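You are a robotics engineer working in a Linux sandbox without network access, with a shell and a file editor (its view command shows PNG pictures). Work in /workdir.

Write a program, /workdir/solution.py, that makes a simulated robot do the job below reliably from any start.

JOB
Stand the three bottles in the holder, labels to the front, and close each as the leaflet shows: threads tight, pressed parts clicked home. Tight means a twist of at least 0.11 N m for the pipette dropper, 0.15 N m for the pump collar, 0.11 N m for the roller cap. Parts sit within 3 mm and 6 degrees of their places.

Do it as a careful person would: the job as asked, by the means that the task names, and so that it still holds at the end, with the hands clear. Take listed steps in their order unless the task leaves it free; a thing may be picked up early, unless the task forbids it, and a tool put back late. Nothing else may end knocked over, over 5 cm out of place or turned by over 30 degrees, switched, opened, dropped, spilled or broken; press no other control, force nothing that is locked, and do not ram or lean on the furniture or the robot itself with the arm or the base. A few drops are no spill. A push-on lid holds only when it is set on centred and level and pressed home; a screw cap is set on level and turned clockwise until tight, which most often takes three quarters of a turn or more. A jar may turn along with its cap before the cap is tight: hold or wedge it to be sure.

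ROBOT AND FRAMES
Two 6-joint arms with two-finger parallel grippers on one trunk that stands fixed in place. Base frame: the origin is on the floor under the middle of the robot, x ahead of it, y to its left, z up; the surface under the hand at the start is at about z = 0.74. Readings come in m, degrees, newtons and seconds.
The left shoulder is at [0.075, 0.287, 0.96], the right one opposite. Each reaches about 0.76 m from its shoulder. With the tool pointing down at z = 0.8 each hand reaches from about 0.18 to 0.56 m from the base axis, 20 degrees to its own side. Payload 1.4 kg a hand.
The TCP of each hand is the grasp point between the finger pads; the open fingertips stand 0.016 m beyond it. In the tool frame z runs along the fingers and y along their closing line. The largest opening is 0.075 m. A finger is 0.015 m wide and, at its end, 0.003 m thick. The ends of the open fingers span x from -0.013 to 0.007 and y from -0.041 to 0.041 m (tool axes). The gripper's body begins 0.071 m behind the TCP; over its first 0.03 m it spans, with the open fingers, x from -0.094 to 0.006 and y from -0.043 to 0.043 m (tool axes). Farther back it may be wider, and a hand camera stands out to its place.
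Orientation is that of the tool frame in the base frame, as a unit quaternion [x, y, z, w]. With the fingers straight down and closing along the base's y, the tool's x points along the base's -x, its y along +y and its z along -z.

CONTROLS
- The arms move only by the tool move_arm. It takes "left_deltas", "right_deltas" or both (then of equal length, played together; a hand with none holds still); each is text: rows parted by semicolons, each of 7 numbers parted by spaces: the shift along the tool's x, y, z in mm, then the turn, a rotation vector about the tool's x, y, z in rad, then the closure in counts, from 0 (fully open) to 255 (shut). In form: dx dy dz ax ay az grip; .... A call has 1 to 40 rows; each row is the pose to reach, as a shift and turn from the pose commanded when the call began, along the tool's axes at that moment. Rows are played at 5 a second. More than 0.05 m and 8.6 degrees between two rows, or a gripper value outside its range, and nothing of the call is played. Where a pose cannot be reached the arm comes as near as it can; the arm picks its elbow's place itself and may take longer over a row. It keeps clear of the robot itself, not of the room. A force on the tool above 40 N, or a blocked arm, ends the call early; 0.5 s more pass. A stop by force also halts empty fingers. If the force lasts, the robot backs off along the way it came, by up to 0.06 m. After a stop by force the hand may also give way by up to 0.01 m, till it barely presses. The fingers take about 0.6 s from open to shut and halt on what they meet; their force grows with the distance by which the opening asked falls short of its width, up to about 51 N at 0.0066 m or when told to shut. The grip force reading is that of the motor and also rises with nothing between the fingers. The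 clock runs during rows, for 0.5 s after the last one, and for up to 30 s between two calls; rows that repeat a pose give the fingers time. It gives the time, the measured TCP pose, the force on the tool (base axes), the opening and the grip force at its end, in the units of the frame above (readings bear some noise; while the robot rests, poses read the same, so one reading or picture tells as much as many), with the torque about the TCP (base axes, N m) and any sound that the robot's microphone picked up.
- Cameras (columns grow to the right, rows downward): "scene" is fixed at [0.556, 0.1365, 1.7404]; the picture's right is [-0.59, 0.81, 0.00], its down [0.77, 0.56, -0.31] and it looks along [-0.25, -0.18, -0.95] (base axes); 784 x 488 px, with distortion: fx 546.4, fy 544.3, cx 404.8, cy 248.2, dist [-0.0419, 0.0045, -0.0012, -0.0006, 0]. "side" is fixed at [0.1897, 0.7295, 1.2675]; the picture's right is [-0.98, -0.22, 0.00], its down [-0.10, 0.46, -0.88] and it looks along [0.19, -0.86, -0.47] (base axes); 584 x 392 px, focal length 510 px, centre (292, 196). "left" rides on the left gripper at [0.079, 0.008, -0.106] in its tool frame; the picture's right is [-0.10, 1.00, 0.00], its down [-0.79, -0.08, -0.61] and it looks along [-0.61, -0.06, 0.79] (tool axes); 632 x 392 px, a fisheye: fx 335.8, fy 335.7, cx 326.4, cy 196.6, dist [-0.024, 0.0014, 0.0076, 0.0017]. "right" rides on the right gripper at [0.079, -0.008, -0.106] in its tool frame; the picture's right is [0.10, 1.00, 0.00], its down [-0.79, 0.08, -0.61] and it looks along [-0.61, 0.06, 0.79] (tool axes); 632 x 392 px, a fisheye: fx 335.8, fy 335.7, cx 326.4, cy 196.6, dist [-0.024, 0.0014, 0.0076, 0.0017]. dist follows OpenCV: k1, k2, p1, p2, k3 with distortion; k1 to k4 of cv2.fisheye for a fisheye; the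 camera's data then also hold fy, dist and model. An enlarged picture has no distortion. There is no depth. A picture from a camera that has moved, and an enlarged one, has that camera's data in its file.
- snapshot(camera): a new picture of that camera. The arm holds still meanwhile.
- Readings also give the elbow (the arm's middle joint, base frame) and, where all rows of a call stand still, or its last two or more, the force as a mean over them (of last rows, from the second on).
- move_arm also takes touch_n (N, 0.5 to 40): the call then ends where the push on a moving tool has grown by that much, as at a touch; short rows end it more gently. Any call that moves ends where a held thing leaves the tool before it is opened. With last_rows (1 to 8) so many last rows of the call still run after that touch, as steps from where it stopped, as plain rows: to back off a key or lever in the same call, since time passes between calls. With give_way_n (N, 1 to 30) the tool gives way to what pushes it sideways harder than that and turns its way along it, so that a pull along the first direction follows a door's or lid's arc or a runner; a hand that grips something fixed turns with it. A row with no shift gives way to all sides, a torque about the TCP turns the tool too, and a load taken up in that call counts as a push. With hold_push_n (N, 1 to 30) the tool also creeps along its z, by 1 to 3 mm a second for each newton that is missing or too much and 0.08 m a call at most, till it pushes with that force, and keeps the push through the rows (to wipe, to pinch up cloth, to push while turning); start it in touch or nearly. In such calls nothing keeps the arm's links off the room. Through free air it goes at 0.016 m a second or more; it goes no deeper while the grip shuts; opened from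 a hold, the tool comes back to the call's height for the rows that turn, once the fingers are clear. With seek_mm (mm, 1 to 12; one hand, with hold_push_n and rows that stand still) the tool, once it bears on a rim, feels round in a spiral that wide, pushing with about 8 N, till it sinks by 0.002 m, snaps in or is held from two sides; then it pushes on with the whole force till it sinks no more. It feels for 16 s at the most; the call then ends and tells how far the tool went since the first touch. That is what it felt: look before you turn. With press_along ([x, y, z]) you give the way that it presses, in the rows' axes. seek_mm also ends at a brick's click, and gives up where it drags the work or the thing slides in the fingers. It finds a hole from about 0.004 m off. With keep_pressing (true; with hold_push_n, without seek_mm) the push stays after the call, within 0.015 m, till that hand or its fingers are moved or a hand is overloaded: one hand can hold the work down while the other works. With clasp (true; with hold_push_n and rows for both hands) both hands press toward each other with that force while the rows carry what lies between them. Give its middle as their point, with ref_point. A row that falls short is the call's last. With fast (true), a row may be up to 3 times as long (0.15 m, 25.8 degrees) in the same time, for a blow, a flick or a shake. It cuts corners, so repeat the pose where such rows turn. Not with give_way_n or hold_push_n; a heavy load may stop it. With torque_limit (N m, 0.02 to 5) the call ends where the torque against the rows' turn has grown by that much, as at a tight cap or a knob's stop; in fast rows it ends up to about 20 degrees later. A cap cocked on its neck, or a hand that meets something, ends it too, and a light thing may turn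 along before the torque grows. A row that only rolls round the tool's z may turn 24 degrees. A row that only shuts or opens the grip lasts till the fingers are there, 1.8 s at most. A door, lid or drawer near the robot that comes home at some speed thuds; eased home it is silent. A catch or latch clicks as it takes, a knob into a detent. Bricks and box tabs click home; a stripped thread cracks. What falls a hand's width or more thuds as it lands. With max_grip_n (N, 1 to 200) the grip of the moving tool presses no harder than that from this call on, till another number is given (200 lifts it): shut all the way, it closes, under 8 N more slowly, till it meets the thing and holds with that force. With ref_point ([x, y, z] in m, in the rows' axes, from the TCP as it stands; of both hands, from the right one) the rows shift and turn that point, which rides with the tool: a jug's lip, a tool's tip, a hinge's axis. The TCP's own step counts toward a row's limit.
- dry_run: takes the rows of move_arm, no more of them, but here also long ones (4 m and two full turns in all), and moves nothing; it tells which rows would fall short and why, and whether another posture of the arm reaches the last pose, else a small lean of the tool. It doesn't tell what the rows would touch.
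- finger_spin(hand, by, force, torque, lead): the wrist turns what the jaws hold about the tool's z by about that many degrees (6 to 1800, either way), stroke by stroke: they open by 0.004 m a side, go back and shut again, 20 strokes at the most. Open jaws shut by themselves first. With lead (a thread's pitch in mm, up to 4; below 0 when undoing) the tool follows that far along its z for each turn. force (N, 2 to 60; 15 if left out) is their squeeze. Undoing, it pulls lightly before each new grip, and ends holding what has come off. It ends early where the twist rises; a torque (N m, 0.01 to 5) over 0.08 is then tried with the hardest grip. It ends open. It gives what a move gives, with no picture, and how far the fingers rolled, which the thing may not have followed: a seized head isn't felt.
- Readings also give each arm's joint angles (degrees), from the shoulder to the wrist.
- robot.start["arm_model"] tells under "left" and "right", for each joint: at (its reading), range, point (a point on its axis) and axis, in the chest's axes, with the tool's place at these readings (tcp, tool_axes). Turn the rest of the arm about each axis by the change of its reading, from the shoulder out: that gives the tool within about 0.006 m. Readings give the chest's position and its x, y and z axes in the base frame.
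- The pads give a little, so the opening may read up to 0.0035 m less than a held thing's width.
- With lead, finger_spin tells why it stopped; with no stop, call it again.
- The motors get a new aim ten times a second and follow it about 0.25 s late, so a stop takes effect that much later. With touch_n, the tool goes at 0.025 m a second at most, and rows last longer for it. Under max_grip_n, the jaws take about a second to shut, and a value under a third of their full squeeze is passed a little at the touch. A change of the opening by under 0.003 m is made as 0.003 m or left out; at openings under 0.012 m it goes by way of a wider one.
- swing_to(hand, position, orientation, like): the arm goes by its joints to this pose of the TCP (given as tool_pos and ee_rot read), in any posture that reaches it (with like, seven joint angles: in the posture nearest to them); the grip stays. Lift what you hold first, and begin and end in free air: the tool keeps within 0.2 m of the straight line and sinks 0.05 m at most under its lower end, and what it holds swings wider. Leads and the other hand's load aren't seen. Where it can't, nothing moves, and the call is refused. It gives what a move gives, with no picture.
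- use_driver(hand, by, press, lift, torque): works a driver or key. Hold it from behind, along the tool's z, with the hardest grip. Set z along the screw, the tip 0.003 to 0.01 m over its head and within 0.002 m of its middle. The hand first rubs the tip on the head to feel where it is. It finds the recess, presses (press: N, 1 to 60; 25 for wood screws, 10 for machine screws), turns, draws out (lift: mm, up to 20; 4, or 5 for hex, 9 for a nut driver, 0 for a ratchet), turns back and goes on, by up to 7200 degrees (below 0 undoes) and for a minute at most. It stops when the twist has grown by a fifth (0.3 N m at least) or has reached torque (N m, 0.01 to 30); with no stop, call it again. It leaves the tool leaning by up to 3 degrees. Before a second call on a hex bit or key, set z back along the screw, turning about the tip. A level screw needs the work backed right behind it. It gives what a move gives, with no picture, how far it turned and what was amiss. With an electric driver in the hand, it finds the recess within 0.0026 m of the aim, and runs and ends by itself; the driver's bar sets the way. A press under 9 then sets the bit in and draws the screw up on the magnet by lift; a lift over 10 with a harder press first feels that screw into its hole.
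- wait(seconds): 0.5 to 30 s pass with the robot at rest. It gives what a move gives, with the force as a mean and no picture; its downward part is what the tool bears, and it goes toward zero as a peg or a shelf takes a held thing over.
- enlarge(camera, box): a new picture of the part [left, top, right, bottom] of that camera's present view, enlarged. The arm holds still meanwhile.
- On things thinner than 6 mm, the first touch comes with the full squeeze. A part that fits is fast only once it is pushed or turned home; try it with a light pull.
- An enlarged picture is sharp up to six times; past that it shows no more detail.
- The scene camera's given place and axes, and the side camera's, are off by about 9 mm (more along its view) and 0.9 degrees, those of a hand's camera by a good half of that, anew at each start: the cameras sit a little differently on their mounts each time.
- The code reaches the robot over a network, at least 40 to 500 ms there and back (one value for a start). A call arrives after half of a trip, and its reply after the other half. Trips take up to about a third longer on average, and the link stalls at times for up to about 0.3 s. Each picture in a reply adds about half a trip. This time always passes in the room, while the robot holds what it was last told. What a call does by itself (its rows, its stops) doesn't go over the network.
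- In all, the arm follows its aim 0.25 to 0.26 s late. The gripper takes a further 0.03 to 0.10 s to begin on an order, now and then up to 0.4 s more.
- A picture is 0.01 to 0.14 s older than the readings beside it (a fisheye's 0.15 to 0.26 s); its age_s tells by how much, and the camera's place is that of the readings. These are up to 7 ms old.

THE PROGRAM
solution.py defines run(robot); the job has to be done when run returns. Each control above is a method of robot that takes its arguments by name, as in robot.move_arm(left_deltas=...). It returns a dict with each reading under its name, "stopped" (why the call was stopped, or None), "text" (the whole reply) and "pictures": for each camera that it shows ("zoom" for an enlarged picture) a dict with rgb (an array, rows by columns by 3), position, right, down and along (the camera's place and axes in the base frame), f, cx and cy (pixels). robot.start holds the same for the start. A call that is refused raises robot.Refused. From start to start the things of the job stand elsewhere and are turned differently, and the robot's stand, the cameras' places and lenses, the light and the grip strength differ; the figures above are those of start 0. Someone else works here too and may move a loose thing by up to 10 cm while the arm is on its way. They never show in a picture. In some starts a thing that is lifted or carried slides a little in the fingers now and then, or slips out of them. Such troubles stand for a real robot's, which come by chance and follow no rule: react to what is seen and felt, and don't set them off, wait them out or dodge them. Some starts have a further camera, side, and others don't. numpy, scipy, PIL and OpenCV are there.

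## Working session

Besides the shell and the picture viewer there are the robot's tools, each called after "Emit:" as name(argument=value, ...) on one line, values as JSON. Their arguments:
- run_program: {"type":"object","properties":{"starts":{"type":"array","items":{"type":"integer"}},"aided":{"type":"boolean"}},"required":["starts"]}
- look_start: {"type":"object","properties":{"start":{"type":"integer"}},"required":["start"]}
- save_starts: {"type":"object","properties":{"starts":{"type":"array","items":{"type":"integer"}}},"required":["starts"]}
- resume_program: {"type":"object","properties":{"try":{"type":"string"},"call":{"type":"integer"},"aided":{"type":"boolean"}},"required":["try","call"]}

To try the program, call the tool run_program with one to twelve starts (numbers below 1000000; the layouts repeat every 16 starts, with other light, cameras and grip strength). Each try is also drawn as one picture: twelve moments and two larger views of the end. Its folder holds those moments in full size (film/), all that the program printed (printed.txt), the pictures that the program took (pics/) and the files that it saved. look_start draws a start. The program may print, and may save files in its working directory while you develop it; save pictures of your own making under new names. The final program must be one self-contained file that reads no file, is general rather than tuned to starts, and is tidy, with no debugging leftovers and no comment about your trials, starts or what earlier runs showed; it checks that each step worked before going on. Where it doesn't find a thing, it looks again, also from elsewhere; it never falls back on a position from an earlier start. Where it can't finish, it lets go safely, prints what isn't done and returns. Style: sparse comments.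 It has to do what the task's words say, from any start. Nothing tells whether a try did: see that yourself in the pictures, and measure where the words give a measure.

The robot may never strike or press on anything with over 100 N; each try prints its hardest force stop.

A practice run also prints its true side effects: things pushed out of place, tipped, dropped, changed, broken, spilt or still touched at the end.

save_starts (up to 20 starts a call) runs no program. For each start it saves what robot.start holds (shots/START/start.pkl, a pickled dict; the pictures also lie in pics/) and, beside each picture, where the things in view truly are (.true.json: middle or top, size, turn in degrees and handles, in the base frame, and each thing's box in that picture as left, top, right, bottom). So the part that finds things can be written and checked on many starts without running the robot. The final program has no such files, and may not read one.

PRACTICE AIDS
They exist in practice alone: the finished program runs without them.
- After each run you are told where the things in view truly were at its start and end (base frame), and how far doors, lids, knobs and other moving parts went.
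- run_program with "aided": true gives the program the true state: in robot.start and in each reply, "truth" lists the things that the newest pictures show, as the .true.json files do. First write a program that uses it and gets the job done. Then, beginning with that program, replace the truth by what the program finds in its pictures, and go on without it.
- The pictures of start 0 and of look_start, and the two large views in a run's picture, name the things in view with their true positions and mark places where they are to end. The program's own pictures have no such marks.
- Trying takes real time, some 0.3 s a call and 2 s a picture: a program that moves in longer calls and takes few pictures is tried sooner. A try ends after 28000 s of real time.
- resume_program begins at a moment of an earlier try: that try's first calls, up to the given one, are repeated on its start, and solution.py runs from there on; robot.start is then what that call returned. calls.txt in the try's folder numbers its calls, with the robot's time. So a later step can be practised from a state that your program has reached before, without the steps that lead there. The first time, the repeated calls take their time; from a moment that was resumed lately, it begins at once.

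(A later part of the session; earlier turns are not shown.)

```bash
cd /workdir; cat src/i_find.py src/h_cell.py
```

```text
# ---------------------------------------------------------------- finding

# Colours as ranges of the logarithms of red over green, blue over green, and brightness over white.
PAINTS = {
    "light": ([-0.22, -0.3, -0.6], [0.22, 0.16, 2]),
    "grey": ([-0.2, -0.2, -1.25], [0.2, 0.2, 2]),
    "black": ([-0.3, -0.4, -9], [0.4, 0.3, -0.7]),
    "brown": ([0.35, -9, -9], [9, -0.17, -0.1]),
    "green": ([-9, -9, -9], [0.0, -0.22, 2]),
    "blue": ([-9, 0.45, -9], [0.1, 9, 2]),
    "sky": ([-9, 0.16, -9], [-0.14, 0.56, 2]),
    "gold": ([0.08, -9, -0.9], [0.42, -0.4, 2]),
}


def patch(x, y, z, half_x, half_y):
    return Box([x - half_x, y - half_y, z], [x + half_x, y + half_y, z]).skin()[::2]


def core(name, low=-99, high=99):
    P = SHAPES[name].skin() * [0.75, 0.75, 1]
    return P[(P[:, 2] >= low) & (P[:, 2] <= high)]


# The colours that tell each thing, with points that show them; the first one leads the search.
COLOURS = {
    "rack": [("sky", patch(0, 0, RACK_TOP, 22, 12))],
    "white tray": [("light", patch(0, 0, 0, 75, 100))],
    "holder": [(paint, patch(k * POCKET_PITCH, 0, 24.5, 4, 4)) for paint, k in (("green", 0), ("brown", -1), ("blue", 1))],
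    "brown bottle": [("brown", core("brown bottle", 55))],
    "green bottle": [("green", core("green bottle", 55))],
    "blue bottle": [("blue", core("blue bottle", 55))],
    "dropper": [("gold", core("dropper", 55, 69)), ("black", core("dropper", 78))],
    "cap": [("black", core("cap"))],
    "collar": [("grey", core("collar"))],
    "button": [("black", core("button"))],
    "ball": [("light", core("ball"))],
    "wiper": [("light", core("wiper"))],
    "pump": [("light", core("pump", 0))],
    "cover": [("grey", core("cover"))],
}
FALLEN_COLOURS = {name: [(name.split()[0], core(name, high=24))] for name in BOTTLES}
# Things that neither colour nor size tells from other things; they need a closer fit.
PLAIN = ("collar", "button", "ball", "wiper", "pump", "white tray", "grey tray")
TRAY_LOADS = {"white tray": (*BOTTLES, "cap", "cover"),
              "grey tray": ("rack", "dropper", "pump", "collar", "button", "ball", "wiper")}
# Places that the rack offers: its two holes, and its tray on either side.
ON_RACK = {
    "pump": [pose([x, 0, RACK_TOP]) for x in (-36, 36)],
    "dropper": [pose([x, 0, RACK_TOP - 53.2]) for x in (-36, 36)],
    "grey tray": [pose([0, y, 0]) for y in (-72, 72)],
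}
# Tilts in degrees at which things are looked for. A bottle that has fallen may also lean on something.
UPRIGHT, LYING, LEANING = (0,), (90,), (108, 72, 126, 54, 28)


def paint_map(view, paint):
    if paint not in view.maps:
        dullest = view.soft.min(2)
        white = np.median(view.soft[dullest >= np.percentile(dullest, 80)], 0)
        x = np.log((view.soft + 4) / (white + 4))
        tones = np.dstack([x[..., 0] - x[..., 1], x[..., 2] - x[..., 1], x.max(2)])
        low, high = PAINTS[paint]
        view.maps[paint] = np.clip(0.5 + np.minimum(tones - low, high - tones).min(2) / 0.16, 0, 1).astype(np.float32)
    return view.maps[paint]


def paint_share(view, paint, points):
    uv = view.project(points)
    return float(view.sample(paint_map(view, paint), uv).mean())


def colour_fit(view, colours, T):
    return np.prod([min(1.0, paint_share(view, paint, apply(T, P)) / 0.55) for paint, P in colours])


def rests(name, tilt):
    """The poses in which a thing may rest on the level zero with its axis so tilted, at every turn that looks different."""
    solid = SHAPES[name]
    hull, radius = solid.hull(), bounds(solid)[1]
    if tilt:
        R = rot([0, {("wiper", 90): 71, ("pump", 90): 82}.get((name, tilt), tilt) * DEG, 0])
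        resting = pose([0, 0, -(hull @ R[2]).min()], R)
        sweep, step = 2 * np.pi, min(20 * DEG, 4.5 / radius)
    else:
        resting = np.eye(4)
        sweep = 0.1 if isinstance(solid, Lathe) else np.pi / 2 if "bottle" in name else 2 * np.pi if name == "holder" else np.pi
        step = min(15 * DEG, 7.0 / radius)
    return [pose(R=rot_z(a)) @ resting for a in np.linspace(0, sweep, int(np.ceil(sweep / step)), endpoint=False)]


def likely_places(view, camera, name, tilt, most):
    """Slides the thing's outline over the parts of the picture that have its colour; the best poses in the room."""
    colours = FALLEN_COLOURS[name] if name in BOTTLES and tilt > 45 else COLOURS[name]
    solid, (paint, points), poses, level = SHAPES[name], colours[0], rests(name, tilt), FIXTURES.get(name, TABLE + 2)
    key, radius, hull = points.mean(0), bounds(solid)[1], solid.hull()
    height = apply(poses[0], key)[2]
    pixel = (camera[2, 3] - level - height) / view.f * 1.1
    shrink = int(np.clip(round(radius / 45 / pixel), 1, 4))
    view, pixel = view.reduced(shrink), pixel * shrink
    blur = max(3, int(np.ptp(points, axis=0)[:2].min() / pixel))
    fits = cv2.blur(paint_map(view, paint), (blur, blur)) > 0.35
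    fits &= cv2.blur(view.edge_maps(1).max(0), (int(2 * radius / pixel),) * 2) > 0.2
    uv = np.argwhere(fits[::2, ::2])[:, ::-1] * 2
    places = view.on_level(camera, uv, level + height)
    near = np.linalg.norm(places - camera[:3, 3], axis=1) < 620
    tiles = (uv[near] // (110 if shrink < 3 else 55)) @ [1, 100]
    back, found = inv(camera), []
    for tile in np.unique(tiles):
        here = places[near][tiles == tile]
        for rest in poses:
            T = shifted(rest, here.mean(0) - apply(rest, key))
            score = view.match(solid, back @ T, (here - here.mean(0)) @ back[:3, :3].T, 1, most=60, whole=True)
            T = shifted(T, here[score.argmax()] - here.mean(0))
            found.append((score.max() * colour_fit(view, colours, back @ T), T))
    best = []
    for score, T in sorted(found, key=lambda pair: -pair[0]):
        apart = [np.abs(apply(T, hull) - apply(B, hull)).max() for B in best]
        if score > 0.2 and len(best) < most and min(apart, default=np.inf) > 4 + radius / 4:
            best.append(T)
    return best


def suppose(cell, arm, thing, T):
    """Takes the thing to be where a picture suggests; T rests on the middle level between table and tray."""
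    centre, fixture = apply(T, thing.middle), thing.name in FIXTURES
    level = FIXTURES.get(thing.name, TRAY_FLOOR if cell.in_tray(centre) else TABLE + 1)
    T = raised(T, level - FIXTURES.get(thing.name, TABLE + 2))
    if fixture or (stands(T) and cell.in_tray(centre, 12)):
        cov = doubt(60, 0.2, 0.15, 5) if fixture else doubt(60, 0.4, 1.5, 8)
    else:
        cov = doubt(60, 2, 2, 8) if stands(T) else doubt(60, 5, 9, 7)
    thing.put(cell.belief.room, T, about(T, centre, cov))
    seen, H, _ = cell.belief.relative(arm.camera, thing)
    across = np.linalg.svd(apply(seen, thing.middle)[None])[2][1:]
    H = across @ seen[:3, :3] @ adjoint(pose(-thing.middle))[:3] @ H
    cell.belief.assume(H, np.zeros(2), [1 + thing.radius / 40] * 2)


def place_guess(cell, arm, thing, parent, T):
    thing.forget_label()
    if parent is None:
        suppose(cell, arm, thing, T)
    elif parent.name == "rack":
        thing.put(parent, T, doubt(1.2, 0.3, 1 * (thing.name not in FIXTURES), 0.3))
    else:
        thing.put(parent, T, doubt(0.7, 2.5, 1.5, 2) if T[2, 2] == 1 else doubt(2, 3, 5, 2))


def overlaps(cell, thing):
    P = apply(thing.pose(), thing.skin * [0.7, 0.7, 1])
    others = [t for t in cell.known() if thing not in (t, t.parent)]
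    return any(t.solid.inside(apply(inv(t.pose()), P)).mean() > 0.15 for t in others if thing.parent is cell.belief.room)


def lacks_neck(cell, arm, view, bottle, T):
    """A bottle's outline hardly tells its ends apart, but the colour where the neck should be does."""
    P = apply(T, core(bottle.name, SHOULDER + 3))
    P = P[~view.hidden(P, [(BOTTLE_BODY, T), *cell.blockers(arm, bottle)])]
    return len(P) > 10 and paint_share(view, COLOURS[bottle.name][0][0], P) < 0.35


def test_guess(cell, arm, view, thing, parent, T):
    """How well the picture bears a guess out, all round the outline and over enough of it, and the sighting."""
    place_guess(cell, arm, thing, parent, T)
    sighting = None if overlaps(cell, thing) else cell.sight(view, arm, thing)
    if not sighting or not sighting.support:
        return 0.0, None
    fit, plain = sighting.fit, thing.name in PLAIN and parent is not cell.things["rack"]
    plain |= thing.name != "dropper" and not stands(T)
    whole = len(view.visible_edges(thing.solid, fit.T, [(parent.solid, fit.T @ inv(T))] if parent else (), 4.0, True)[0])
    score = min(fit.support, fit.weakest + (0.2 if plain else 0.3)) * min(1.0, fit.count / max(whole, 1) / 0.65)
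    if thing.name in BOTTLES and lacks_neck(cell, arm, view, thing, fit.T):
        score -= 0.2
    return score + 0.1 * (not plain), sighting


def guesses_for(cell, arm, view, thing, tilts):
    name, camera, guesses = thing.name, arm.camera.pose(), []
    rack, seat = cell.things["rack"], cell.seats.get(name)
    for tilt in tilts:
        if not tilt and name in ON_RACK:
            guesses += [(rack, T) for T in ON_RACK[name] if rack.known]
        elif name in BOTTLES or tilt not in LEANING:
            guesses += [(None, T) for T in likely_places(view, camera, name, tilt, 2 if tilt in LEANING else 4)]
    if seat and seat.base.known and thing.last_seen is not None:
        if colour_fit(view, COLOURS[name], inv(camera) @ seat.pose(seat.rest)) > 0.4:
            cocked = [turned(pose(seat.entry * UP), 14 * DEG * rot_z(a)[0], seat.lip * UP) for a in SPINS[::6]]
            guesses += [(seat.base, seat.local @ T) for T in [pose(seat.rest / 2 * UP), *cocked * (seat.entry < 30)]]
    return guesses


def confirmed(cell, arm, thing):
    """A part that has fallen over or is away from the work has to show alike from two sides: one view may mistake
    its ends, or take a picture on the leaflet for it."""
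    centre, axis, eye = thing.centre(), thing.pose()[:3, 2], arm.camera.place()
    twice = any(norm(centre - c) < 18 and axis @ a > 0.9 and norm(eye - e) > 80 for c, a, e in thing.glimpses)
    thing.glimpses.append((centre, axis, eye))
    fallen = thing.last_seen is not None and not stands(thing.pose())
    return twice or not (fallen or (len(cell.trays()) == 2 and cell.room().within(centre) < -10))


def search(cell, arm, view, things, tilts, least):
    """Looks for things in a wide picture. A part counts as found once a close picture bears it out."""
    guesses = [(test_guess(cell, arm, view, thing, *guess)[0], thing.centre(), thing, *guess)
               for thing in things if not thing.known for guess in guesses_for(cell, arm, view, thing, tilts)]
    guesses = sorted((g for g in guesses if g[0] > least - 0.15), key=lambda g: -g[0])
    if guesses: dbg(' guesses', tilts, [(g[2].name, round(g[0], 2), np.round(g[1][:2]).tolist(), round(np.arccos(g[4][2, 2]) / DEG)) for g in guesses])  #D
    while guesses:
        _, centre, thing, *_ = guesses[0]
        near = [norm(g[1] - centre) < max(14, thing.radius * (g[2] is thing and len(tilts) > 1)) for g in guesses]
        rivals = [g[2:] for g, is_rival in zip(guesses, near) if is_rival]
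        close = view if thing.name in FIXTURES else arm.picture(centre, 1.15 * thing.span)
        scores, sightings = zip(*[test_guess(cell, arm, close, *rival) for rival in rivals])
        dbg(' rivals', [(g[0].name, round(s, 2), round(np.arccos(g[2][2, 2]) / DEG)) for g, s in zip(rivals, scores)])  #D
        if max(scores) > least:
            thing, *guess = rivals[np.argmax(scores)]
            place_guess(cell, arm, thing, *guess)
            sightings[np.argmax(scores)].learn()
            thing.known = thing.name in FIXTURES or confirmed(cell, arm, thing)
            if thing.known and thing.name in BOTTLES and stands(thing.pose()):
                read_label(cell, arm, close, thing)
            dbg(' FOUND' if thing.known else ' GLIMPSED', thing.name, thing.centre(), thing.pose()[:3, 2], TRUTH(thing.name))  #D
        guesses = [g for g, is_rival in zip(guesses, near) if not (is_rival or g[2].known)]


def read_label(cell, arm, view, bottle):
    """Rules out the bottle's faces that show no print, and turns its axes so that its front is one of the others."""
    area = np.array([[x, -17.6, z] for x in np.linspace(-10, 10, 21) for z in np.linspace(36, 52, 17)])
    seen, prints = inv(arm.camera.pose()) @ bottle.pose(), {}
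    for face in sorted(bottle.faces):
        T = seen @ pose(R=rot_z(face * np.pi / 2))
        P = apply(T, area)
        shown = view.shows(view.project(P)) & ~view.hidden(P, cell.blockers(arm, bottle))
        pixels = T[:3, 1] @ unit(P.mean(0)) * view.f / norm(P.mean(0))
        if pixels > 0.6 and shown.mean() > 0.7:
            slope = view.sample(view.slope, view.project(P[shown])).mean() - 1.2 * view.grain
            prints[face] = slope * np.sqrt(pixels) / np.linalg.norm(view.sample(view.soft, view.project(P[shown])).mean(0))
    dbg('  label', bottle.name, {k: round(float(v), 3) for k, v in prints.items()})  #D
    faces = bottle.faces - {face for face, amount in prints.items() if amount < 0.007} or {0, 1, 2, 3}
    if prints and max(prints.values()) > 0.022:
        faces = {max(prints, key=prints.get)}
    bottle.rename_axes(min(faces) * np.pi / 2 * UP)
    bottle.faces = {face - min(faces) for face in faces}


def lookout(cell, arm, target, turn=0.0, distance=380.0, slant=14 * DEG):
    """Takes the camera to a distance from the target, with the target slanted from the fingers' line."""
    options = []
    for lean in LEANS[5:10]:
        T = tool_pose([0, 0, 0], bearing(target - arm.chain.base) + turn, lean)
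        T = shifted(T, target - apply(T, arm.mount[:3, 3] + distance * np.array([-np.sin(slant), 0, np.cos(slant)])))
        options.append((posture_cost(arm, cell.room(), T, arm.opening, 0) + (lean / (15 * DEG)) ** 2, T))
    cost, T = min(options, key=lambda option: option[0])
    if cost < 20:
        cell.make_way(arm)
        cell.travel(arm, arm.reach(T), WIDEST)
        cell.look_at_fingers(arm)
    return cost < 20


def in_plain_view(cell, arm, view, thing):
    P = apply(inv(arm.camera.pose()), thing.points()[::7])
    return (view.shows(view.project(P), 12) & ~view.hidden(P, cell.blockers(arm, thing))).mean() > 0.85


def look_over(cell, arm, place, wanted, least):
    """Checks what is known about a place, and looks for the wanted things there."""
    dbg('LOOK', arm.side, place, [t.name for t in wanted if not t.known])  #D
    view = arm.picture(place, 380)
    for thing in cell.known():
        if thing.name in FIXTURES:
            cell.see(view, arm, thing)
        elif thing.loose() and norm(thing.centre() - place) < 140 and in_plain_view(cell, arm, view, thing):
            if not (cell.see(view, arm, thing, 0.4) or cell.look(arm, thing.centre(), 1.3 * thing.span, thing)[0]):
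                thing.lose()
    fixtures = [t for t in cell.things.values() if t.name in FIXTURES and t in wanted]
    lost = [t for t in cell.things.values() if t.name not in FIXTURES and t.last_seen is not None]
    parts = [t for t in cell.things.values() if t in wanted and t not in fixtures + lost and not t.known]
    for thing in fixtures:
        search(cell, arm, view, [thing], UPRIGHT, least)
    search(cell, arm, view, [t for t in parts if t.name == "dropper"], LYING, least)
    search(cell, arm, view, parts, UPRIGHT, least)
    if sum(not t.known for t in parts) <= 3:
        search(cell, arm, view, [t for t in parts if t.name != "dropper"], LYING, least)
    search(cell, arm, view, lost, UPRIGHT + LYING + LEANING, least)
    if any(t.known for t in parts):
        search(cell, arm, view, fixtures, UPRIGHT, least)


def table_places(near):
    places = [np.array([x, y, TABLE]) for x in (460, 300, 600) for y in range(-500, 501, 250)]
    return sorted(places, key=lambda place: norm(place - near))


def look_at_place(cell, place, turn, wanted, least=0.56, arms=None):
    for arm in arms or cell.arms[::1 if place[1] > -20 else -1]:
        if lookout(cell, arm, place, turn):
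            return look_over(cell, arm, place, wanted, least)


def survey(cell):
    """Each arm looks at the holder and then at the tray on its side."""
    for arm in cell.arms:
        cell.park(arm)
        cell.look_at_fingers(arm)
    for y in (-140, 0):
        if not cell.holder.known:
            look_at_place(cell, np.array([460, y, TABLE]), 0, [cell.holder])
    find(cell, cell.holder)
    for arm, (name, load) in list(zip(cell.arms, TRAY_LOADS.items()))[::-1]:
        tray, parts = cell.things[name], [cell.things[part] for part in load]
        look_at_place(cell, cell.holder.place(), 0, [], arms=[arm])
        place = cell.holder.place() + [-20, np.sign(arm.chain.base[1]) * 260, 0]
        for turn in (0, 0, 0.8, -0.8):
            look_at_place(cell, place, turn, [tray, *parts], arms=[arm])
            seen = [thing.place()[:2] for thing in parts if thing.known]
            if len(seen) == len(parts) and tray.known:
                break
            if tray.known or seen:
                place = np.r_[tray.place()[:2] if tray.known else np.mean(seen, 0), TABLE]


def views_for(cell, thing):
    """Where to look for a thing: where it was last seen, from several sides, and then all over the table, less strictly."""
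    homes = [t.place() for t in cell.trays() if thing.name in TRAY_LOADS[t.name]]
    near = thing.last_seen if thing.last_seen is not None else (homes + [np.array([460, 0, TABLE])])[0]
    views = [(near, turn, 0.56) for turn in (0, 0.9, -0.9)] + [(place, 0, 0.56) for place in table_places(near)[:5]]
    return views + [(near, turn, 0.48) for turn in (0.45, -0.45)] + [(place, 0.4, 0.5) for place in table_places(near)]


def look_for(cell, thing, views):
    for place, turn, least in views:
        before = len(thing.glimpses)
        if not thing.known:
            look_at_place(cell, place, turn, [thing], least)
        for other in (0.7, -0.7, 0) if len(thing.glimpses) > before else ():
            if not thing.known and abs(other - turn) > 0.4:
                look_at_place(cell, np.r_[thing.glimpses[-1][0][:2], TABLE], other, [thing], least)
    thing.missed = False


def find(cell, thing):
    look_for(cell, thing, views_for(cell, thing))
    if not thing.known:
        raise Lost("the %s is nowhere to be seen" % thing.name)


def look_for_missed(cell):
    """What has just gone missing may be in a hand's way, so it is looked for at once."""
    for thing in cell.things.values():
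        if thing.missed:
            look_for(cell, thing, views_for(cell, thing)[:3])


def find_label(cell, bottle):
    """Looks at the faces that may bear the label, from the handiest sides first, until one is left."""
    tried = []
    while len(bottle.faces) > 1:
        views = []
        for face, arm, aside in product(bottle.faces, cell.arms, (0, 0.6, -0.6, 1.0, -1.0)):
            heading = bearing(bottle.pose()[:3, 1]) + face * np.pi / 2 + aside
            turn = wrap(heading - bearing(bottle.place() - arm.chain.base))
            if all(arm is not other or abs(turn - before) > 0.3 for other, before in tried):
                views.append((abs(turn) + abs(aside) + (face > 0) + norm(bottle.place() - arm.chain.base) / 200, arm, turn))
        if not views:
            return
        tried.append(min(views, key=lambda view: view[0])[1:])
        arm, turn = tried[-1]
        if lookout(cell, arm, bottle.centre(), turn, 240, 32 * DEG):
            view = arm.picture(bottle.centre(), 1.2 * bottle.span)
            if not cell.see(view, arm, bottle, 0.4):
                bottle.lose()
                raise Failed("the %s isn't where it was" % bottle.name)
            read_label(cell, arm, view, bottle)
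# ---------------------------------------------------------------- the cell

class Cell:
    """The robot and what is known of the things before it."""

    def __init__(self, robot):
        self.robot = robot
        self.belief = Belief()
        self.arms = [Arm(self, side, robot.start) for side in ("left", "right")]
        self.things = {name: Thing(self.belief, name) for name in SHAPES}
        self.seats = {name: seat_of(self.things, name) for name in HOLDS}
        self.holder = self.things["holder"]
        self.clicked = False

    def call(self, name, **arguments):
        try:
            reply = getattr(self.robot, name)(**arguments)
        except self.robot.Refused as refusal:
            raise Failed("%s was refused: %s" % (name, refusal))
        if reply.get("clock") is not None:
            for arm in self.arms:
                arm.note(reply)
        heard = reply["text"].partition("heard")[2]
        self.clicked |= "snap" in heard or "click" in heard
        return reply

    def known(self):
        return [thing for thing in self.things.values() if thing.known]

    def trays(self):
        return [thing for thing in self.known() if "tray" in thing.name]

    def room(self, *without):
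        return Room(self.things.values(), without)

    def in_tray(self, point, margin=0.0):
        return any((np.abs(apply(inv(t.pose()), point)[:2]) < TRAY_HALF - margin).all() for t in self.trays())

    def spots(self, part, own):
        """Roomy places to put a part down at, in the trays and on the table between them, those near its seat first."""
        room, seat = self.room(*[part] * own), self.seats[part.name].pose()[:3, 3]
        others = cKDTree(room.points[:, :2])
        spots = [np.r_[part.centre()[:2], part.bottom()]] if own and part.loose() else []
        grids = [(apply(tray.pose(), [[x, y, 0] for x in range(-48, 49, 16) for y in range(-72, 73, 16)]), 42, 3)
                 for tray in self.trays()]
        table = np.array([[x, y, TABLE] for x in range(280, 660, 15) for y in range(-540, 541, 15)])
        table = [p for p in table[others.query(table[:, :2])[0] > 30] if room.within(p) > 20 and not self.in_tray(p)]
        for grid, ample, count in grids + [(np.array(table), 70, 5)] * bool(table):
            worth = np.minimum(others.query(grid[:, :2])[0], ample) - np.linalg.norm(grid - seat, axis=1) / 30
            for _ in range(count):
                spots += [grid[worth.argmax()]] * int(np.isfinite(worth.max()))
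                worth[np.linalg.norm(grid - spots[-1], axis=1) < ample + 3] = -np.inf
        return spots

    # Seeing

    def blockers(self, arm, but=None):
        back = inv(arm.camera.pose())
        things = [(t.solid, back @ t.pose()) for t in self.known() if t is not but]
        return things + [(Fingers(arm.width, 0.6), inv(arm.camera.local))]

    def sight(self, view, arm, thing, slips=()):
        return Sighting(view, arm.camera, thing, thing.solid, self.blockers(arm, thing), slips)

    def slide(self, arm, across=1.2, scale=1.0):
        """How the held part may have slid in the fingers, mostly down, and turned in them."""
        down = -arm.tool.pose()[2, :3] * [1, 0, 1]
        shift = np.diag([across, 0.3 * scale, across]) ** 2 + 16 * np.outer(down, down)
        in_hand = block_diag(shift, np.diag(np.array([2 * scale, 9, 2]) * scale * DEG) ** 2)
        return about(arm.held.local, np.array([0, 0, TIP - 3]), in_hand) + doubt(0, 0, 0, 7 * scale)

    def slip(self, thing):
        """How a thing at rest may have moved unseen."""
        if thing.name in FIXTURES:
            return doubt(1, 0, 0, 0.5) if thing is self.holder else doubt(3, 0, 0, 1.5)
        if thing.loose():
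            cov = doubt(4, 1.5, 5, 8)
        else:
            cov = doubt(0.4, 0, 0.4, 1) if thing.home else doubt(0.5, 2.5, 1.5, 1)
        return about(thing.pose(), thing.centre(), cov)

    def see(self, view, arm, thing, least=0.45):
        best = self.sight(view, arm, thing)
        if thing is arm.held:
            ways = [[(thing, self.slide(arm))]] + [[(thing, self.slide(arm, 7, 2))]] * (best.support < least)
        else:
            ways = [[(thing, self.slip(thing)), (arm.joints, Joints.JOLT)]]
        for slips in ways:
            if best.support < least + 0.15 or best.surprise > 3.5:
                moved = self.sight(view, arm, thing, slips)
                if moved.beats(best, least) and (thing is not arm.held or moved.fit.weakest > 0.27):
                    best = moved
        if best.support >= least:
            best.learn()
        else: dbg('  NOT SEEN', thing.name, *getattr(best, 'note', ())[2:])  #D
        return best.support >= least

    def look(self, arm, point, span, *things):
        view = arm.picture(point, span)
        return [self.see(view, arm, thing) for thing in things]

    def look_at_fingers(self, arm):
        if not arm.knows_fingers:
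            view = arm.picture(apply(arm.tool.pose(), [0, 0, -15]), 200)
            sighting = Sighting(view, arm.camera, arm.tool, Fingers(arm.width))
            arm.knows_fingers = sighting.support > 0.6
            if arm.knows_fingers:
                sighting.learn()

    # Going about

    def hand_points(self, arm, q):
        T = arm.tool_at(q)
        held = [apply(T @ arm.held.local, arm.held.hull)] if arm.held else []
        return np.vstack([hand_corners(T, arm.opening).reshape(-1, 3), *held])

    def lifted(self, arm, q, level, straight=True):
        """The posture raised until all of the hand is above the level: straight up where the arm reaches."""
        rise = level - self.hand_points(arm, q)[:, 2].min()
        higher = arm.solve(raised(arm.tool_at(q), rise)) if straight and rise > 0 else None
        if higher is not None and arm.chain.room(higher) > 0:
            return higher
        for _ in range(60):
            if self.hand_points(arm, q)[:, 2].min() >= level:
                break
            q = q - DEG * SHOULDER_ONLY
        return q

    def off_leaflet(self, arm, q, room):
        gap = room.leaflet_gap(self.hand_points(arm, q))
        nearer = arm.solve(shifted(arm.tool_at(q), [gap, 0, 0])) if gap < 0 else None
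        return q if nearer is None or arm.chain.room(nearer) < 0 else nearer

    def travel(self, arm, goal, opening=None):
        """Goes up, across above all things, and down to the goal."""
        room = self.room()
        level = max([t.top() for t in self.known() if t is not arm.held] + [TABLE + 87]) + 14
        start, end = self.lifted(arm, arm.q, level), self.lifted(arm, goal, level)
        across = [self.off_leaflet(arm, self.lifted(arm, q, level - 2, False), room) for q in arm.steps(start, end, 34)]
        up, down = arm.steps(arm.q, start, 24), arm.steps(end, goal, 20)
        aims = arm.led(up + across + down + [goal])
        arm.play(aims, [arm.opening] * len(up) + [opening or arm.opening] * (len(aims) - len(up)))

    def park(self, arm):
        q = np.array([np.sign(arm.chain.base[1]) * 32, 0, 8, -98, 0, 0]) * DEG
        if np.abs(arm.q - q).max() > 4 * DEG:
            self.travel(arm, q)

    def make_way(self, arm):
        self.park(self.arms[arm is self.arms[0]])
```

```bash
cd /workdir; cat tools/show.py | head -50; cat tools/l.sh; grep -n "=====\|TROUBLE" runs/037_start70/log.txt | cut -c1-140
```

```text
import sys; sys.path.insert(0,'/workdir')
from tools.lib import *
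src('a','b','c','d','e',g=globals())
a=sys.argv[2:];plain='plain' in a;ns=[]
for x in a:
    if x[0].isdigit(): r=[int(y) for y in x.split('-')];ns+=list(range(r[0],r[-1]+1))
c=min(len(ns),4 if len(ns)<=12 else 6)
show(globals(),sys.argv[1],ns,cols=c,w=min(632,1600//c if len(ns)<=12 else 1920//c),plain=plain)
#!/bin/bash
# l.sh RUN.START from to [grep -v pattern] [width]
d=$(printf "runs/%03d_start%s" ${1%.*} ${1#*.})
awk -v a=$2 -v b=$3 '{ if (match($0,/^\[[0-9]+\]/)) n=substr($0,2,RLENGTH-2)+0; if(n>=a&&n<=b) print }' /workdir/$d/log.txt | grep -vE "${4:-ZZZ}" | sed -E 's/  +/ /g; s/\[ /[/g; s/ \]/]/g; s/ bottle//g; s/surprise/s/; s/ size -?[0-9.]+%//' | cut -c1-${5:-190}
1:[0] ===== survey t=0 real 0
130:[38] ===== work t=67 real 120
131:[38] ===== brown bottle t=67 real 120
150:[48] ===== held brown bottle t=87 real 137
156:[51] ===== over brown bottle t=91 real 143
182:[66] ===== green bottle t=119 real 177
196:[75] ===== held green bottle t=139 real 194
202:[78] ===== over green bottle t=144 real 202
249:[102] ===== blue bottle t=194 real 266
268:[113] ===== held blue bottle t=221 real 292
275:[120] ===== blue bottle t=230 real 303
294:[131] ===== held blue bottle t=257 real 325
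300:[134] ===== over blue bottle t=262 real 332
331:[151] ===== wiper t=288 real 369
352:[161] ===== held dropper t=314 real 404
359:[168] ===== wiper t=328 real 421
378:[178] ===== held wiper t=349 real 440
385:[181] ===== over wiper t=352 real 445
434:[207] ===== dropper t=394 real 501
448:[215] ===== held dropper t=411 real 519
455:[218] ===== over dropper t=417 real 531
488:[233] ===== dropper t=446 real 570
544:[269] ===== pump t=511 real 655
565:[280] ===== held pump t=538 real 678
567:[282] TROUBLE dropped pump in row 4
568:[285] ===== pump t=545 real 684
772:[350] TROUBLE the pump isn't where it should be
773:[354] ===== pump t=826 real 1115
873:[386] TROUBLE the fingers missed the pump
874:[390] ===== pump t=939 real 1269
881:[392] TROUBLE the pump isn't where it should be
882:[395] ===== pump t=957 real 1292
984:[422] TROUBLE the fingers missed the pump
985:[425] ===== pump t=1079 real 1453
1006:[435] ===== held pump t=1105 real 1484
1013:[442] ===== pump t=1117 real 1498
1033:[451] TROUBLE the fingers missed the pump
1034:[454] ===== pump t=1144 real 1521
1053:[462] TROUBLE the right arm was stopped: stopped in row 5 (right hand): the held thing left the tool; the commanded pose is now the mea
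1054:[466] ===== pump t=1170 real 1545
1073:[474] TROUBLE the right arm was stopped: stopped in row 6 (right hand): the held thing left the tool; the commanded pose is now the mea
1074:[478] ===== pump t=1194 real 1567
1095:[488] ===== held pump t=1219 real 1590
1102:[491] ===== over pump t=1227 real 1601
1119:[501] TROUBLE the pump isn't where it should be
1120:[504] ===== ball t=1249 real 1624
1156:[521] ===== held ball t=1296 real 1680
1163:[524] ===== over ball t=1300 real 1685
1187:[538] ===== cap t=1320 real 1711
1206:[548] ===== held cap t=1340 real 1727
1213:[551] ===== over cap t=1344 real 1733
1244:[564] ===== cap t=1365 real 1760
1299:[604] ===== inspect t=1430 real 1843
1308:[610] ===== work2 t=1441 real 1852
1309:[610] ===== park t=1441 real 1852
1310:[611] ===== end t=1447 real 1855
```

```bash
cd /workdir; cat src/e_things.py; sed -n 95,183p src/b_shapes.py
```

```text
# ---------------------------------------------------------------- the things

TRAY_FLOOR, TRAY_HALF = TABLE + 4, np.array([85.7, 111.0])
POCKET_FLOOR, HOLDER_TOP, POCKET_PITCH = 14.0, 36.0, 65.0
RACK_TOP = 64.0
FIXTURES = {"holder": TABLE, "rack": TRAY_FLOOR, "white tray": TRAY_FLOOR, "grey tray": TRAY_FLOOR}
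SHOULDER, NECK_TOP = 62.93, 74.83
THREAD = 3.1 / (2 * np.pi)
TIP = 15.8
BOTTLE_BODY = Box([-17.14, -17.14, 0], [17.14, 17.14, SHOULDER], 3.23)


def bottle_shape(neck, bore):
    return Union(BOTTLE_BODY, Lathe((bore, SHOULDER - 1), (neck, SHOULDER - 1), (neck, NECK_TOP), (bore, NECK_TOP)))


def tray_shape():
    x, y = TRAY_HALF
    return Union(*[Box([6 - x, s * y, 6], [x - 6, s * y, 6]) for s in (-1, 1)],
                 *[Box([s * x, 6 - y, 6], [s * x, y - 6, 6]) for s in (-1, 1)])


def dome(r, z):
    return [(r * np.cos(a), z + r * np.sin(a), SMOOTH) for a in (0.4, 0.62, 0.85, 1.1, 1.35)] + [(0, z + r)]


SMOOTH = "smooth"
SHAPES = {
    "holder": Union(Box([-99.45, -36.45, 9.95], [99.45, 32.45, HOLDER_TOP]),
                    hollows=[Box([x - 17.95, -17.95, POCKET_FLOOR - 1.1], [x + 17.95, 17.95, HOLDER_TOP])
                             for x in (-POCKET_PITCH, 0, POCKET_PITCH)]),
    "rack": Union(Box([-62, -17.9, 0], [62, 17.9, RACK_TOP])),
    "white tray": tray_shape(),
    "grey tray": tray_shape(),
    "brown bottle": bottle_shape(9.08, 6.05),
    "green bottle": bottle_shape(10.08, 6.86),
    "blue bottle": bottle_shape(8.07, 6.05),
    "wiper": Lathe((3.75, 0), (5.07, 0), (5.8, 1.02), (5.8, 8.5), (8.7, 8.5), (8.7, 13.57), (5.81, 13.57), (3.75, 11.52)),
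    "dropper": Lathe((0, 0), (1.18, 0), (3.07, 10.26, SMOOTH), (3.07, 68.51), (10.81, 68.51), (10.81, 53.76), (12.93, 53.76),
                     (12.93, 71.19, SMOOTH), (12.13, 72), (7.07, 72), (7.88, 89.23, SMOOTH), (6.65, 97.31, SMOOTH),
                     (3.03, 100.34, SMOOTH), (0, 100.65)),
    "pump": Lathe((0, -59.3), (0.9, -59.1, SMOOTH), (1.75, -58, SMOOTH), (1.75, -26, SMOOTH), (5.3, -15, SMOOTH), (5.3, 0),
                  (10, 0), (10, 2.6), (6.5, 2.6), (6.5, 12.05), (5.55, 13.05), (2.2, 13.05), (2.2, 20.6), (1.75, 21.1), (0, 21.1)),
    "collar": Lathe((11.23, 0), (13.37, 0), (13.37, 14.59), (7.32, 14.59), (7.32, 12.25), (11.23, 12.25)),
    "button": Lathe((0, 0), (7.25, 0), (7.25, 13.27), (6.24, 14.3), (0, 14.3)),
    "cover": Lathe((0, 0), (16.66, 0), (16.66, 46.96), (0, 46.96)),
    "ball": Lathe((0, 0), (5.11, 0), (5.84, 1.02), (5.84, 8.46), (7.66, 8.46), (7.66, 16.93), (6.13, 18.46), (4.72, 18.46),
                  *dome(4.82, 17.77)),
    "cap": Lathe((0, 0), (12.15, 0), (12.15, 29.92), (10.63, 31.44), (0, 31.44)),
}
BOTTLES = {"brown bottle": -POCKET_PITCH, "green bottle": 0.0, "blue bottle": POCKET_PITCH}
LABELLED = {name: Union(SHAPES[name], Box([-13.33, -17.3, 30.66], [13.33, -17.3, 58.7])) for name in BOTTLES}


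def stands(T):
    return T[2, 2] > 0.7


def unrolled(T):
    """A lying pose, turned about its own axis until its y is level."""
    return pose(T[:3, 3], rot_z(bearing(T[:3, 2])) @ rot([0, np.arccos(T[2, 2]), 0]))


class Hold:
    """Where on its axis a part is held, from above or from the side; its width there, the squeeze, the play in the
    fingers' height, how much worse it is than the best hold, and in how many ways round it can be taken."""

    def __init__(self, height, width, squeeze, play=1.5, side=False, cost=0.0, ways=36):
        self.height, self.width, self.squeeze, self.play = height, width, squeeze, play
        self.side, self.cost = side, cost
        self.spins = slice(0, None, 18 if side else 36 // ways)
        self.opening = width + 13

    def pad(self, T):
        return apply(T, [0, 0, self.height])

    def tool(self, T, spin, lean, bank=0.0):
        """From the side, the lean counts from square to the part's axis, and the bank is a roll about that axis."""
        heading = bearing(T[:3, 2 if self.side else 0]) + spin
        lean += self.side * np.cos(spin) * np.arcsin(np.clip(T[2, 2], -1, 1))
        tips = self.pad(T) - self.side * min(4, 0.2 * self.width) * UP
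        tool = tool_pose(tips, heading, lean) @ pose([-np.clip(8 * lean, -3, 3), 0, -TIP])
        return turned(tool, bank * T[:3, 2], self.pad(T)) if bank else tool


HOLDS = {
    **{name: [Hold(48, 34, 35, 3.5, ways=4), Hold(68, neck, 35, 1.6, cost=6.0), Hold(52, 34, 35, 2.5, True)]
       for name, neck in (("brown bottle", 18), ("green bottle", 20), ("blue bottle", 16))},
    "wiper": [Hold(9.4, 17, 35, 0.8), Hold(12, 17, 30, 1.2, True)],
    "dropper": [Hold(58, 25.4, 24, 2.0), Hold(62, 25.4, 30, 2.0, True), Hold(84, 15, 25, 1.5, True, 5.0)],
    "pump": [Hold(6.5, 13, 25), Hold(9, 13, 25, 1.2, True)],
    "collar": [Hold(4.5, 26, 26, 1.8), Hold(8, 26, 26, 2.0, True)],
    "button": [Hold(4, 14, 35), Hold(9, 14, 30, 1.2, True)],
    "cover": [Hold(26, 33, 30, 3.0), Hold(35, 33, 25, 2.5, True)],
    "ball": [Hold(10, 15, 35, 1.0), Hold(14, 15, 30, 1.2, True)],
    "cap": [Hold(14, 24, 24, 3.5), Hold(21, 24, 26, 2.0, True)],
}


class Thing(Frame):
    def __init__(self, belief, name):
        super().__init__(belief, belief.room, np.eye(4), np.zeros((6, 6)))
        self.name, self.setbacks = name, []
        self.forget_label()
        self.skin, self.hull = self.solid.skin(), self.solid.hull()
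        self.size = Size(belief, {"holder": 0.002, "rack": 0.01}.get(name, 0.02 if "tray" in name else 0.005))
        self.middle, self.radius = bounds(self.solid)
        self.span = 2.1 * self.radius + 28
        self.known = self.fastened = self.home = self.missed = False
        self.last_seen, self.glimpses = None, []

    def forget_label(self):
        self.faces = {0, 1, 2, 3} if self.name in BOTTLES else {0}

    @property
    def solid(self):
        return LABELLED[self.name] if self.name in BOTTLES and len(self.faces) == 1 else SHAPES[self.name]

    def centre(self):
        return apply(self.pose(), self.middle)

    def top(self):
        return apply(self.pose(), self.hull)[:, 2].max()

    def bottom(self):
        return apply(self.pose(), self.hull)[:, 2].min()

    def points(self):
        return apply(self.pose(), self.skin)

    def holds(self):
        return [hold for hold in HOLDS[self.name] if hold.side != stands(self.pose())]

    def loose(self):
        return self.known and self.parent is self.belief.room and self.name not in FIXTURES

    def lose(self):
        self.known = self.home = False
        self.missed, self.last_seen, self.glimpses = True, np.r_[self.centre()[:2], TABLE], []
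        self.forget_label()
        self.put(self.belief.room, self.pose(), np.zeros((6, 6)))


class Seat:
    """Where a part goes on its base. The heights count from the seated part: at which it rests unfastened, first
    meets the base, is surely caught by it and is clear of it. Lip is the height on the part of the edge that
    meets, and play is how far off it may come down."""

    def __init__(self, base, place, rest, entry, caught, clear, lip, play, keyed=False):
        self.base, self.local, self.keyed = base, pose(place), keyed
        self.rest, self.entry, self.caught, self.clear, self.lip, self.play = rest, entry, caught, clear, lip, play

    def pose(self, rise=0.0, turn=0.0):
        return self.base.pose() @ self.local @ pose([0, 0, rise], rot_z(turn))

    def mouth(self):
        return apply(self.pose(self.entry), [0, 0, self.lip])

    def offset(self, part):
        """Where the part's lip is, seen from where it is to be."""
        return apply(inv(self.pose()) @ part.pose(), [0, 0, self.lip]) - [0, 0, self.lip]

    def has(self, part):
        turn, off = rotvec(inv(self.pose()) @ part.pose()), self.offset(part)
        upright = self.pose()[:3, 2] @ part.pose()[:3, 2] > np.cos(15 * DEG)
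        return (part.parent is self.base and upright and norm(off[:2]) < 6 and off[2] < self.caught
                and not (self.keyed and abs(turn[2]) > 20 * DEG))

    def assume_height(self, part, height, sigma):
        T, H, _ = part.belief.relative(self.base, part)
        H = T[2:3, :3] @ adjoint(pose([0, 0, -self.lip]))[:3] @ H
        part.belief.assume(H, [height - self.offset(part)[2]], [sigma])


# The closures in the leaflet's order: the bottle, the seated part's height on it, then the seat's other measures.
CLOSURES = {
    "wiper": ("brown bottle", 66.0, 1.0, 8.2, 6.2, 8.2, 0, 0.55),
    "dropper": ("brown bottle", 11.4, 5.5, 68, 64, 68, 0, 1.0),
    "pump": ("green bottle", 75.0, 0.0, 58, 54, 58, -58, 1.2),
    "collar": ("green bottle", 65.5, 5.5, 11, 9.6, 30, 6, 0.55),
    "button": ("green bottle", 89.0, 1.0, 6.2, 2.9, 6.2, 0, 0.55),
    "cover": ("green bottle", 62.3, 1.0, 17.5, 14.7, 41, 0, 0.6),
    "ball": ("blue bottle", 66.0, 1.0, 8.2, 5.2, 8.2, 0, 0.55),
    "cap": ("blue bottle", 62.7, 5.9, 20, 15, 25.5, 0, 0.6),
}
# Lying on their sides, these look alike either way round.
TWO_WAY = ("collar", "button", "cover", "cap")
PRESSED = ("wiper", "button", "cover", "ball")
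# The twist that the wrist has to read, in N m: what the job asks, and a margin for the joint's friction.
SCREWED = {"dropper": 0.11 + 0.07, "collar": 0.15 + 0.07, "cap": 0.11 + 0.07}
WRIST_FRICTION = 0.12


def seat_of(things, name):
    if name in BOTTLES:
        depth = HOLDER_TOP - POCKET_FLOOR
        return Seat(things["holder"], [BOTTLES[name], 0, POCKET_FLOOR], 0, depth, depth - 4, depth, 0, 0.6, keyed=True)
    bottle, height, *measures = CLOSURES[name]
    return Seat(things[bottle], [0, 0, height], *measures)

    def edges(self, eye, step):
        out, axes = [], np.eye(3)
        for k in np.flatnonzero(self.half > 0.5):
            i, j = (k + 1) % 3, (k + 2) % 3
            for si, sj in ((1, 1), (1, -1), (-1, 1), (-1, -1)):
                if (si < 0 and not self.half[i]) or (sj < 0 and not self.half[j]):
                    continue
                p = self.middle + si * self.half[i] * axes[i] + sj * self.half[j] * axes[j]
                if self.radius:
                    v = eye - p
                    turn = np.arccos(min(1.0, self.radius / np.hypot(v[i], v[j])))
                    a = wrap(np.arctan2(sj * v[j], si * v[i]) + np.array([-turn, turn]))
                    a = a[(a >= 0) & (a <= np.pi / 2)]
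                    if not len(a):
                        continue
                    p = p + self.radius * (si * np.cos(a[0]) * axes[i] + sj * np.sin(a[0]) * axes[j])
                out.append(line_points(p - self.half[k] * axes[k], p + self.half[k] * axes[k], step, 0.4))
        return stacked(out)

    def hull(self):
        signs = np.array([[x, y, z] for x in (-1, 1) for y in (-1, 1) for z in (-1, 1)])
        return self.middle + signs * (self.half + self.radius)

    def skin(self):
        half = self.half + self.radius
        P = np.stack(np.meshgrid(*(np.linspace(-1, 1, int(h / 4) + 2) for h in half)), -1).reshape(-1, 3)
        return self.middle + P[np.abs(P).max(1) == 1] * half


class Union:
    """Solids, each at a pose of its own if one is given, less some box-shaped hollows."""

    def __init__(self, *members, hollows=()):
        self.members = [m if isinstance(m, tuple) else (m, np.eye(4)) for m in members]
        self.hollows = hollows

    def inside(self, P):
        hit = np.zeros(P.shape[:-1], bool)
        for solid, T in self.members:
            hit |= solid.inside(apply(inv(T), P))
        for hollow in self.hollows:
            hit &= hollow.depth(P) < -0.1
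        return hit

    def edges(self, eye, step):
        out = [hollow.edges(eye, step) for hollow in self.hollows]
        for solid, T in self.members:
            P, t = solid.edges(apply(inv(T), eye), step)
            out.append((apply(T, P), t @ T[:3, :3].T))
        return stacked(out)

    def hull(self):
        return np.vstack([apply(T, solid.hull()) for solid, T in self.members])

    def skin(self):
        return np.vstack([apply(T, solid.skin()) for solid, T in self.members])


class Fingers:
    """Both fingers in the tool's frame, at an opening."""

    # Corners of one finger, with y counted from its tip's inner face.
    OUTER = np.array([[6.12, 3.11, 14.28], [6.12, 7.82, -12.04], [6.12, 24.03, -51.0]])
    BACK = np.array([[-13.46, -0.1, 6.12], [-47.12, 1.96, -30.6]])
    TIP = np.array([[6.12, 0.0, 15.81], [6.12, 2.55, 15.81]])

    def __init__(self, width, margin=0.0):
        self.margin = margin
        self.width = 1.02 * width

    def inside(self, P):
        x, y, z = P[..., 0], np.abs(P[..., 1]) - self.width / 2, P[..., 2]
        outer = np.interp(z, self.OUTER[::-1, 2], self.OUTER[::-1, 1])
        inner = np.interp(z, self.BACK[::-1, 2], self.BACK[::-1, 1])
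        back = np.interp(z, [-55, -30, 16], [-94, -48, -6])
        m = self.margin - 0.3
        finger = (y > inner - min(m, 0.1)) & (y < outer + m) & (x > back - 1.4 * m) & (z < self.TIP[0, 2] + m)
        body = (z < -60 + m) & (x > -94 - m) & (np.abs(P[..., 1]) < np.maximum(43, self.width / 2 + 22) + m)
        return (finger | body) & (x < self.OUTER[0, 0] + m)

    def edges(self, eye, step):
        lines = [self.OUTER[:2], self.OUTER[1:], self.BACK, self.TIP]
        gap = np.array([0, self.width / 2, 0])
        return stacked(line_points((a + gap) * [1, s, 1], (b + gap) * [1, s, 1], step * share, trim)
                       for (a, b), share, trim in zip(lines, (1, 1.5, 2, 0.15), (2, 3, 2, 0.7)) for s in (-1, 1))

    def hull(self):
        return Box([-46, -self.width / 2 - 24, -50], [6, self.width / 2 + 24, 16]).hull()
```

```bash
cd /workdir; bash tools/l.sh 37.70 280 392 " fit " 170 | grep -v "settle" | head -90; ls runs/037_start70/pics | sed -n '100,104p'
```

```text
[280] pic 111 f 910
[280] ===== held pump t=538 real 678
[280] turn 190.000 cost 0.268 rise 0.000
[282] TROUBLE dropped pump in row 4
[285] ===== pump t=545 real 684
[286] LOOK right [504.18 -320.35 740.] ['pump']
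[287] pic 112 f 553
[287] NOT SEEN white tray
[287] guesses (0, 90, 108, 72, 126, 54, 28) [('pump', 0.46, [359.0, -385.0], 82)]
[288] pic 113 f 1362
[288] rivals [('pump', 0.0, 82)]
[289] LOOK right [504.18 -320.35 740.] ['pump']
[290] pic 114 f 546
[290] NOT SEEN white tray sup 0.90 weak 0.72 n 13 s 1.9 [-4.18 -7.24 -2.03 0.1 0.15 -0.9]
[290] guesses (0, 90, 108, 72, 126, 54, 28) [('pump', 0.48, [358.0, -384.0], 82)]
[291] pic 115 f 1318
[291] rivals [('pump', 0.26, 82)]
[292] LOOK right [504.18 -320.35 740.] ['pump']
[293] pic 116 f 549
[293] NOT SEEN holder
[293] NOT SEEN white tray
[293] guesses (0, 90, 108, 72, 126, 54, 28) [('pump', 0.43, [358.0, -386.0], 82)]
[294] STILL MOVING [1.58 1.49 0.63]
[296] pic 117 f 1219
[296] rivals [('pump', 0.42, 82)]
[297] LOOK right [504.18 -320.35 740.] ['pump']
[298] pic 118 f 553
[298] NOT SEEN white tray
[298] guesses (0, 90, 108, 72, 126, 54, 28) [('pump', 0.45, [736.0, -333.0], 82), ('pump', 0.42, [359.0, -386.0], 82)]
[299] pic 119 f 1989
[299] rivals [('pump', 0.39, 82)]
[300] pic 120 f 1340
[300] rivals [('pump', 0.0, 82)]
[301] LOOK right [504.18 -320.35 740.] ['pump']
[302] pic 121 f 544
[302] NOT SEEN white tray sup 0.88 weak 0.73 n 12 s 3.0 [-2.16 -1.35 -1.81 0.13 0.11 -0.26]
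[302] guesses (0, 90, 108, 72, 126, 54, 28) [('pump', 0.52, [358.0, -385.0], 82)]
[303] pic 122 f 1327
[303] rivals [('pump', 0.2, 82)]
[304] LOOK right [504.18 -320.35 740.] ['pump']
[305] pic 123 f 547
[305] NOT SEEN holder
[305] NOT SEEN white tray
[305] guesses (0, 90, 108, 72, 126, 54, 28) [('pump', 0.52, [358.0, -388.0], 82)]
[306] pic 124 f 1231
[306] rivals [('pump', 0.41, 82)]
[307] LOOK right [460. -250. 740.] ['pump']
[308] pic 125 f 548
[308] NOT SEEN white tray
[308] guesses (0, 90, 108, 72, 126, 54, 28) [('pump', 0.53, [359.0, -387.0], 82)]
[309] pic 126 f 1302
[309] rivals [('pump', 0.49, 82)]
[310] LOOK right [600. -250. 740.] ['pump']
[311] pic 127 f 546
[311] NOT SEEN white tray
[311] guesses (0, 90, 108, 72, 126, 54, 28) [('pump', 0.47, [691.0, -317.0], 82)]
[312] pic 128 f 1797
[312] rivals [('pump', 0.27, 82)]
[313] LOOK right [460. -500. 740.] ['pump']
[314] pic 129 f 553
[314] NOT SEEN holder
[314] NOT SEEN white tray
[314] guesses (0, 90, 108, 72, 126, 54, 28) [('pump', 0.49, [360.0, -385.0], 82)]
[315] pic 130 f 1339
[315] rivals [('pump', 0.35, 82)]
[316] LOOK right [600. -500. 740.] ['pump']
[317] pic 131 f 544
[317] NOT SEEN holder
[317] NOT SEEN white tray
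[318] LOOK right [300. -250. 740.] ['pump']
[319] pic 132 f 552
[319] guesses (0, 90, 108, 72, 126, 54, 28) [('pump', 0.6, [364.0, -389.0], 82)]
[320] pic 133 f 1439
[320] rivals [('pump', 0.51, 82)]
[321] LOOK right [504.18 -320.35 740.] ['pump']
[322] pic 134 f 542
[322] NOT SEEN white tray
[322] guesses (0, 90, 108, 72, 126, 54, 28) [('pump', 0.5, [358.0, -386.0], 82)]
[323] pic 135 f 1382
[323] rivals [('pump', 0.0, 82)]
[324] LOOK right [504.18 -320.35 740.] ['pump']
[325] pic 136 f 544
[325] NOT SEEN white tray
[325] guesses (0, 90, 108, 72, 126, 54, 28) [('pump', 0.58, [359.0, -387.0], 82), ('pump', 0.38, [696.0, -337.0], 82)]
[326] pic 137 f 1225
[326] rivals [('pump', 0.4, 82)]
[327] pic 138 f 1973
[327] rivals [('pump', 0.27, 82)]
[328] LOOK right [460. -250. 740.] ['pump']
[329] pic 139 f 548
112_zoom.png
115_zoom.json
115_zoom.png
118_zoom.json
118_zoom.png
```

```bash
cd /workdir; python3 tools/show.py 37.70 113 115 117 122 124 126 130 133
```

```text
(no output)
```

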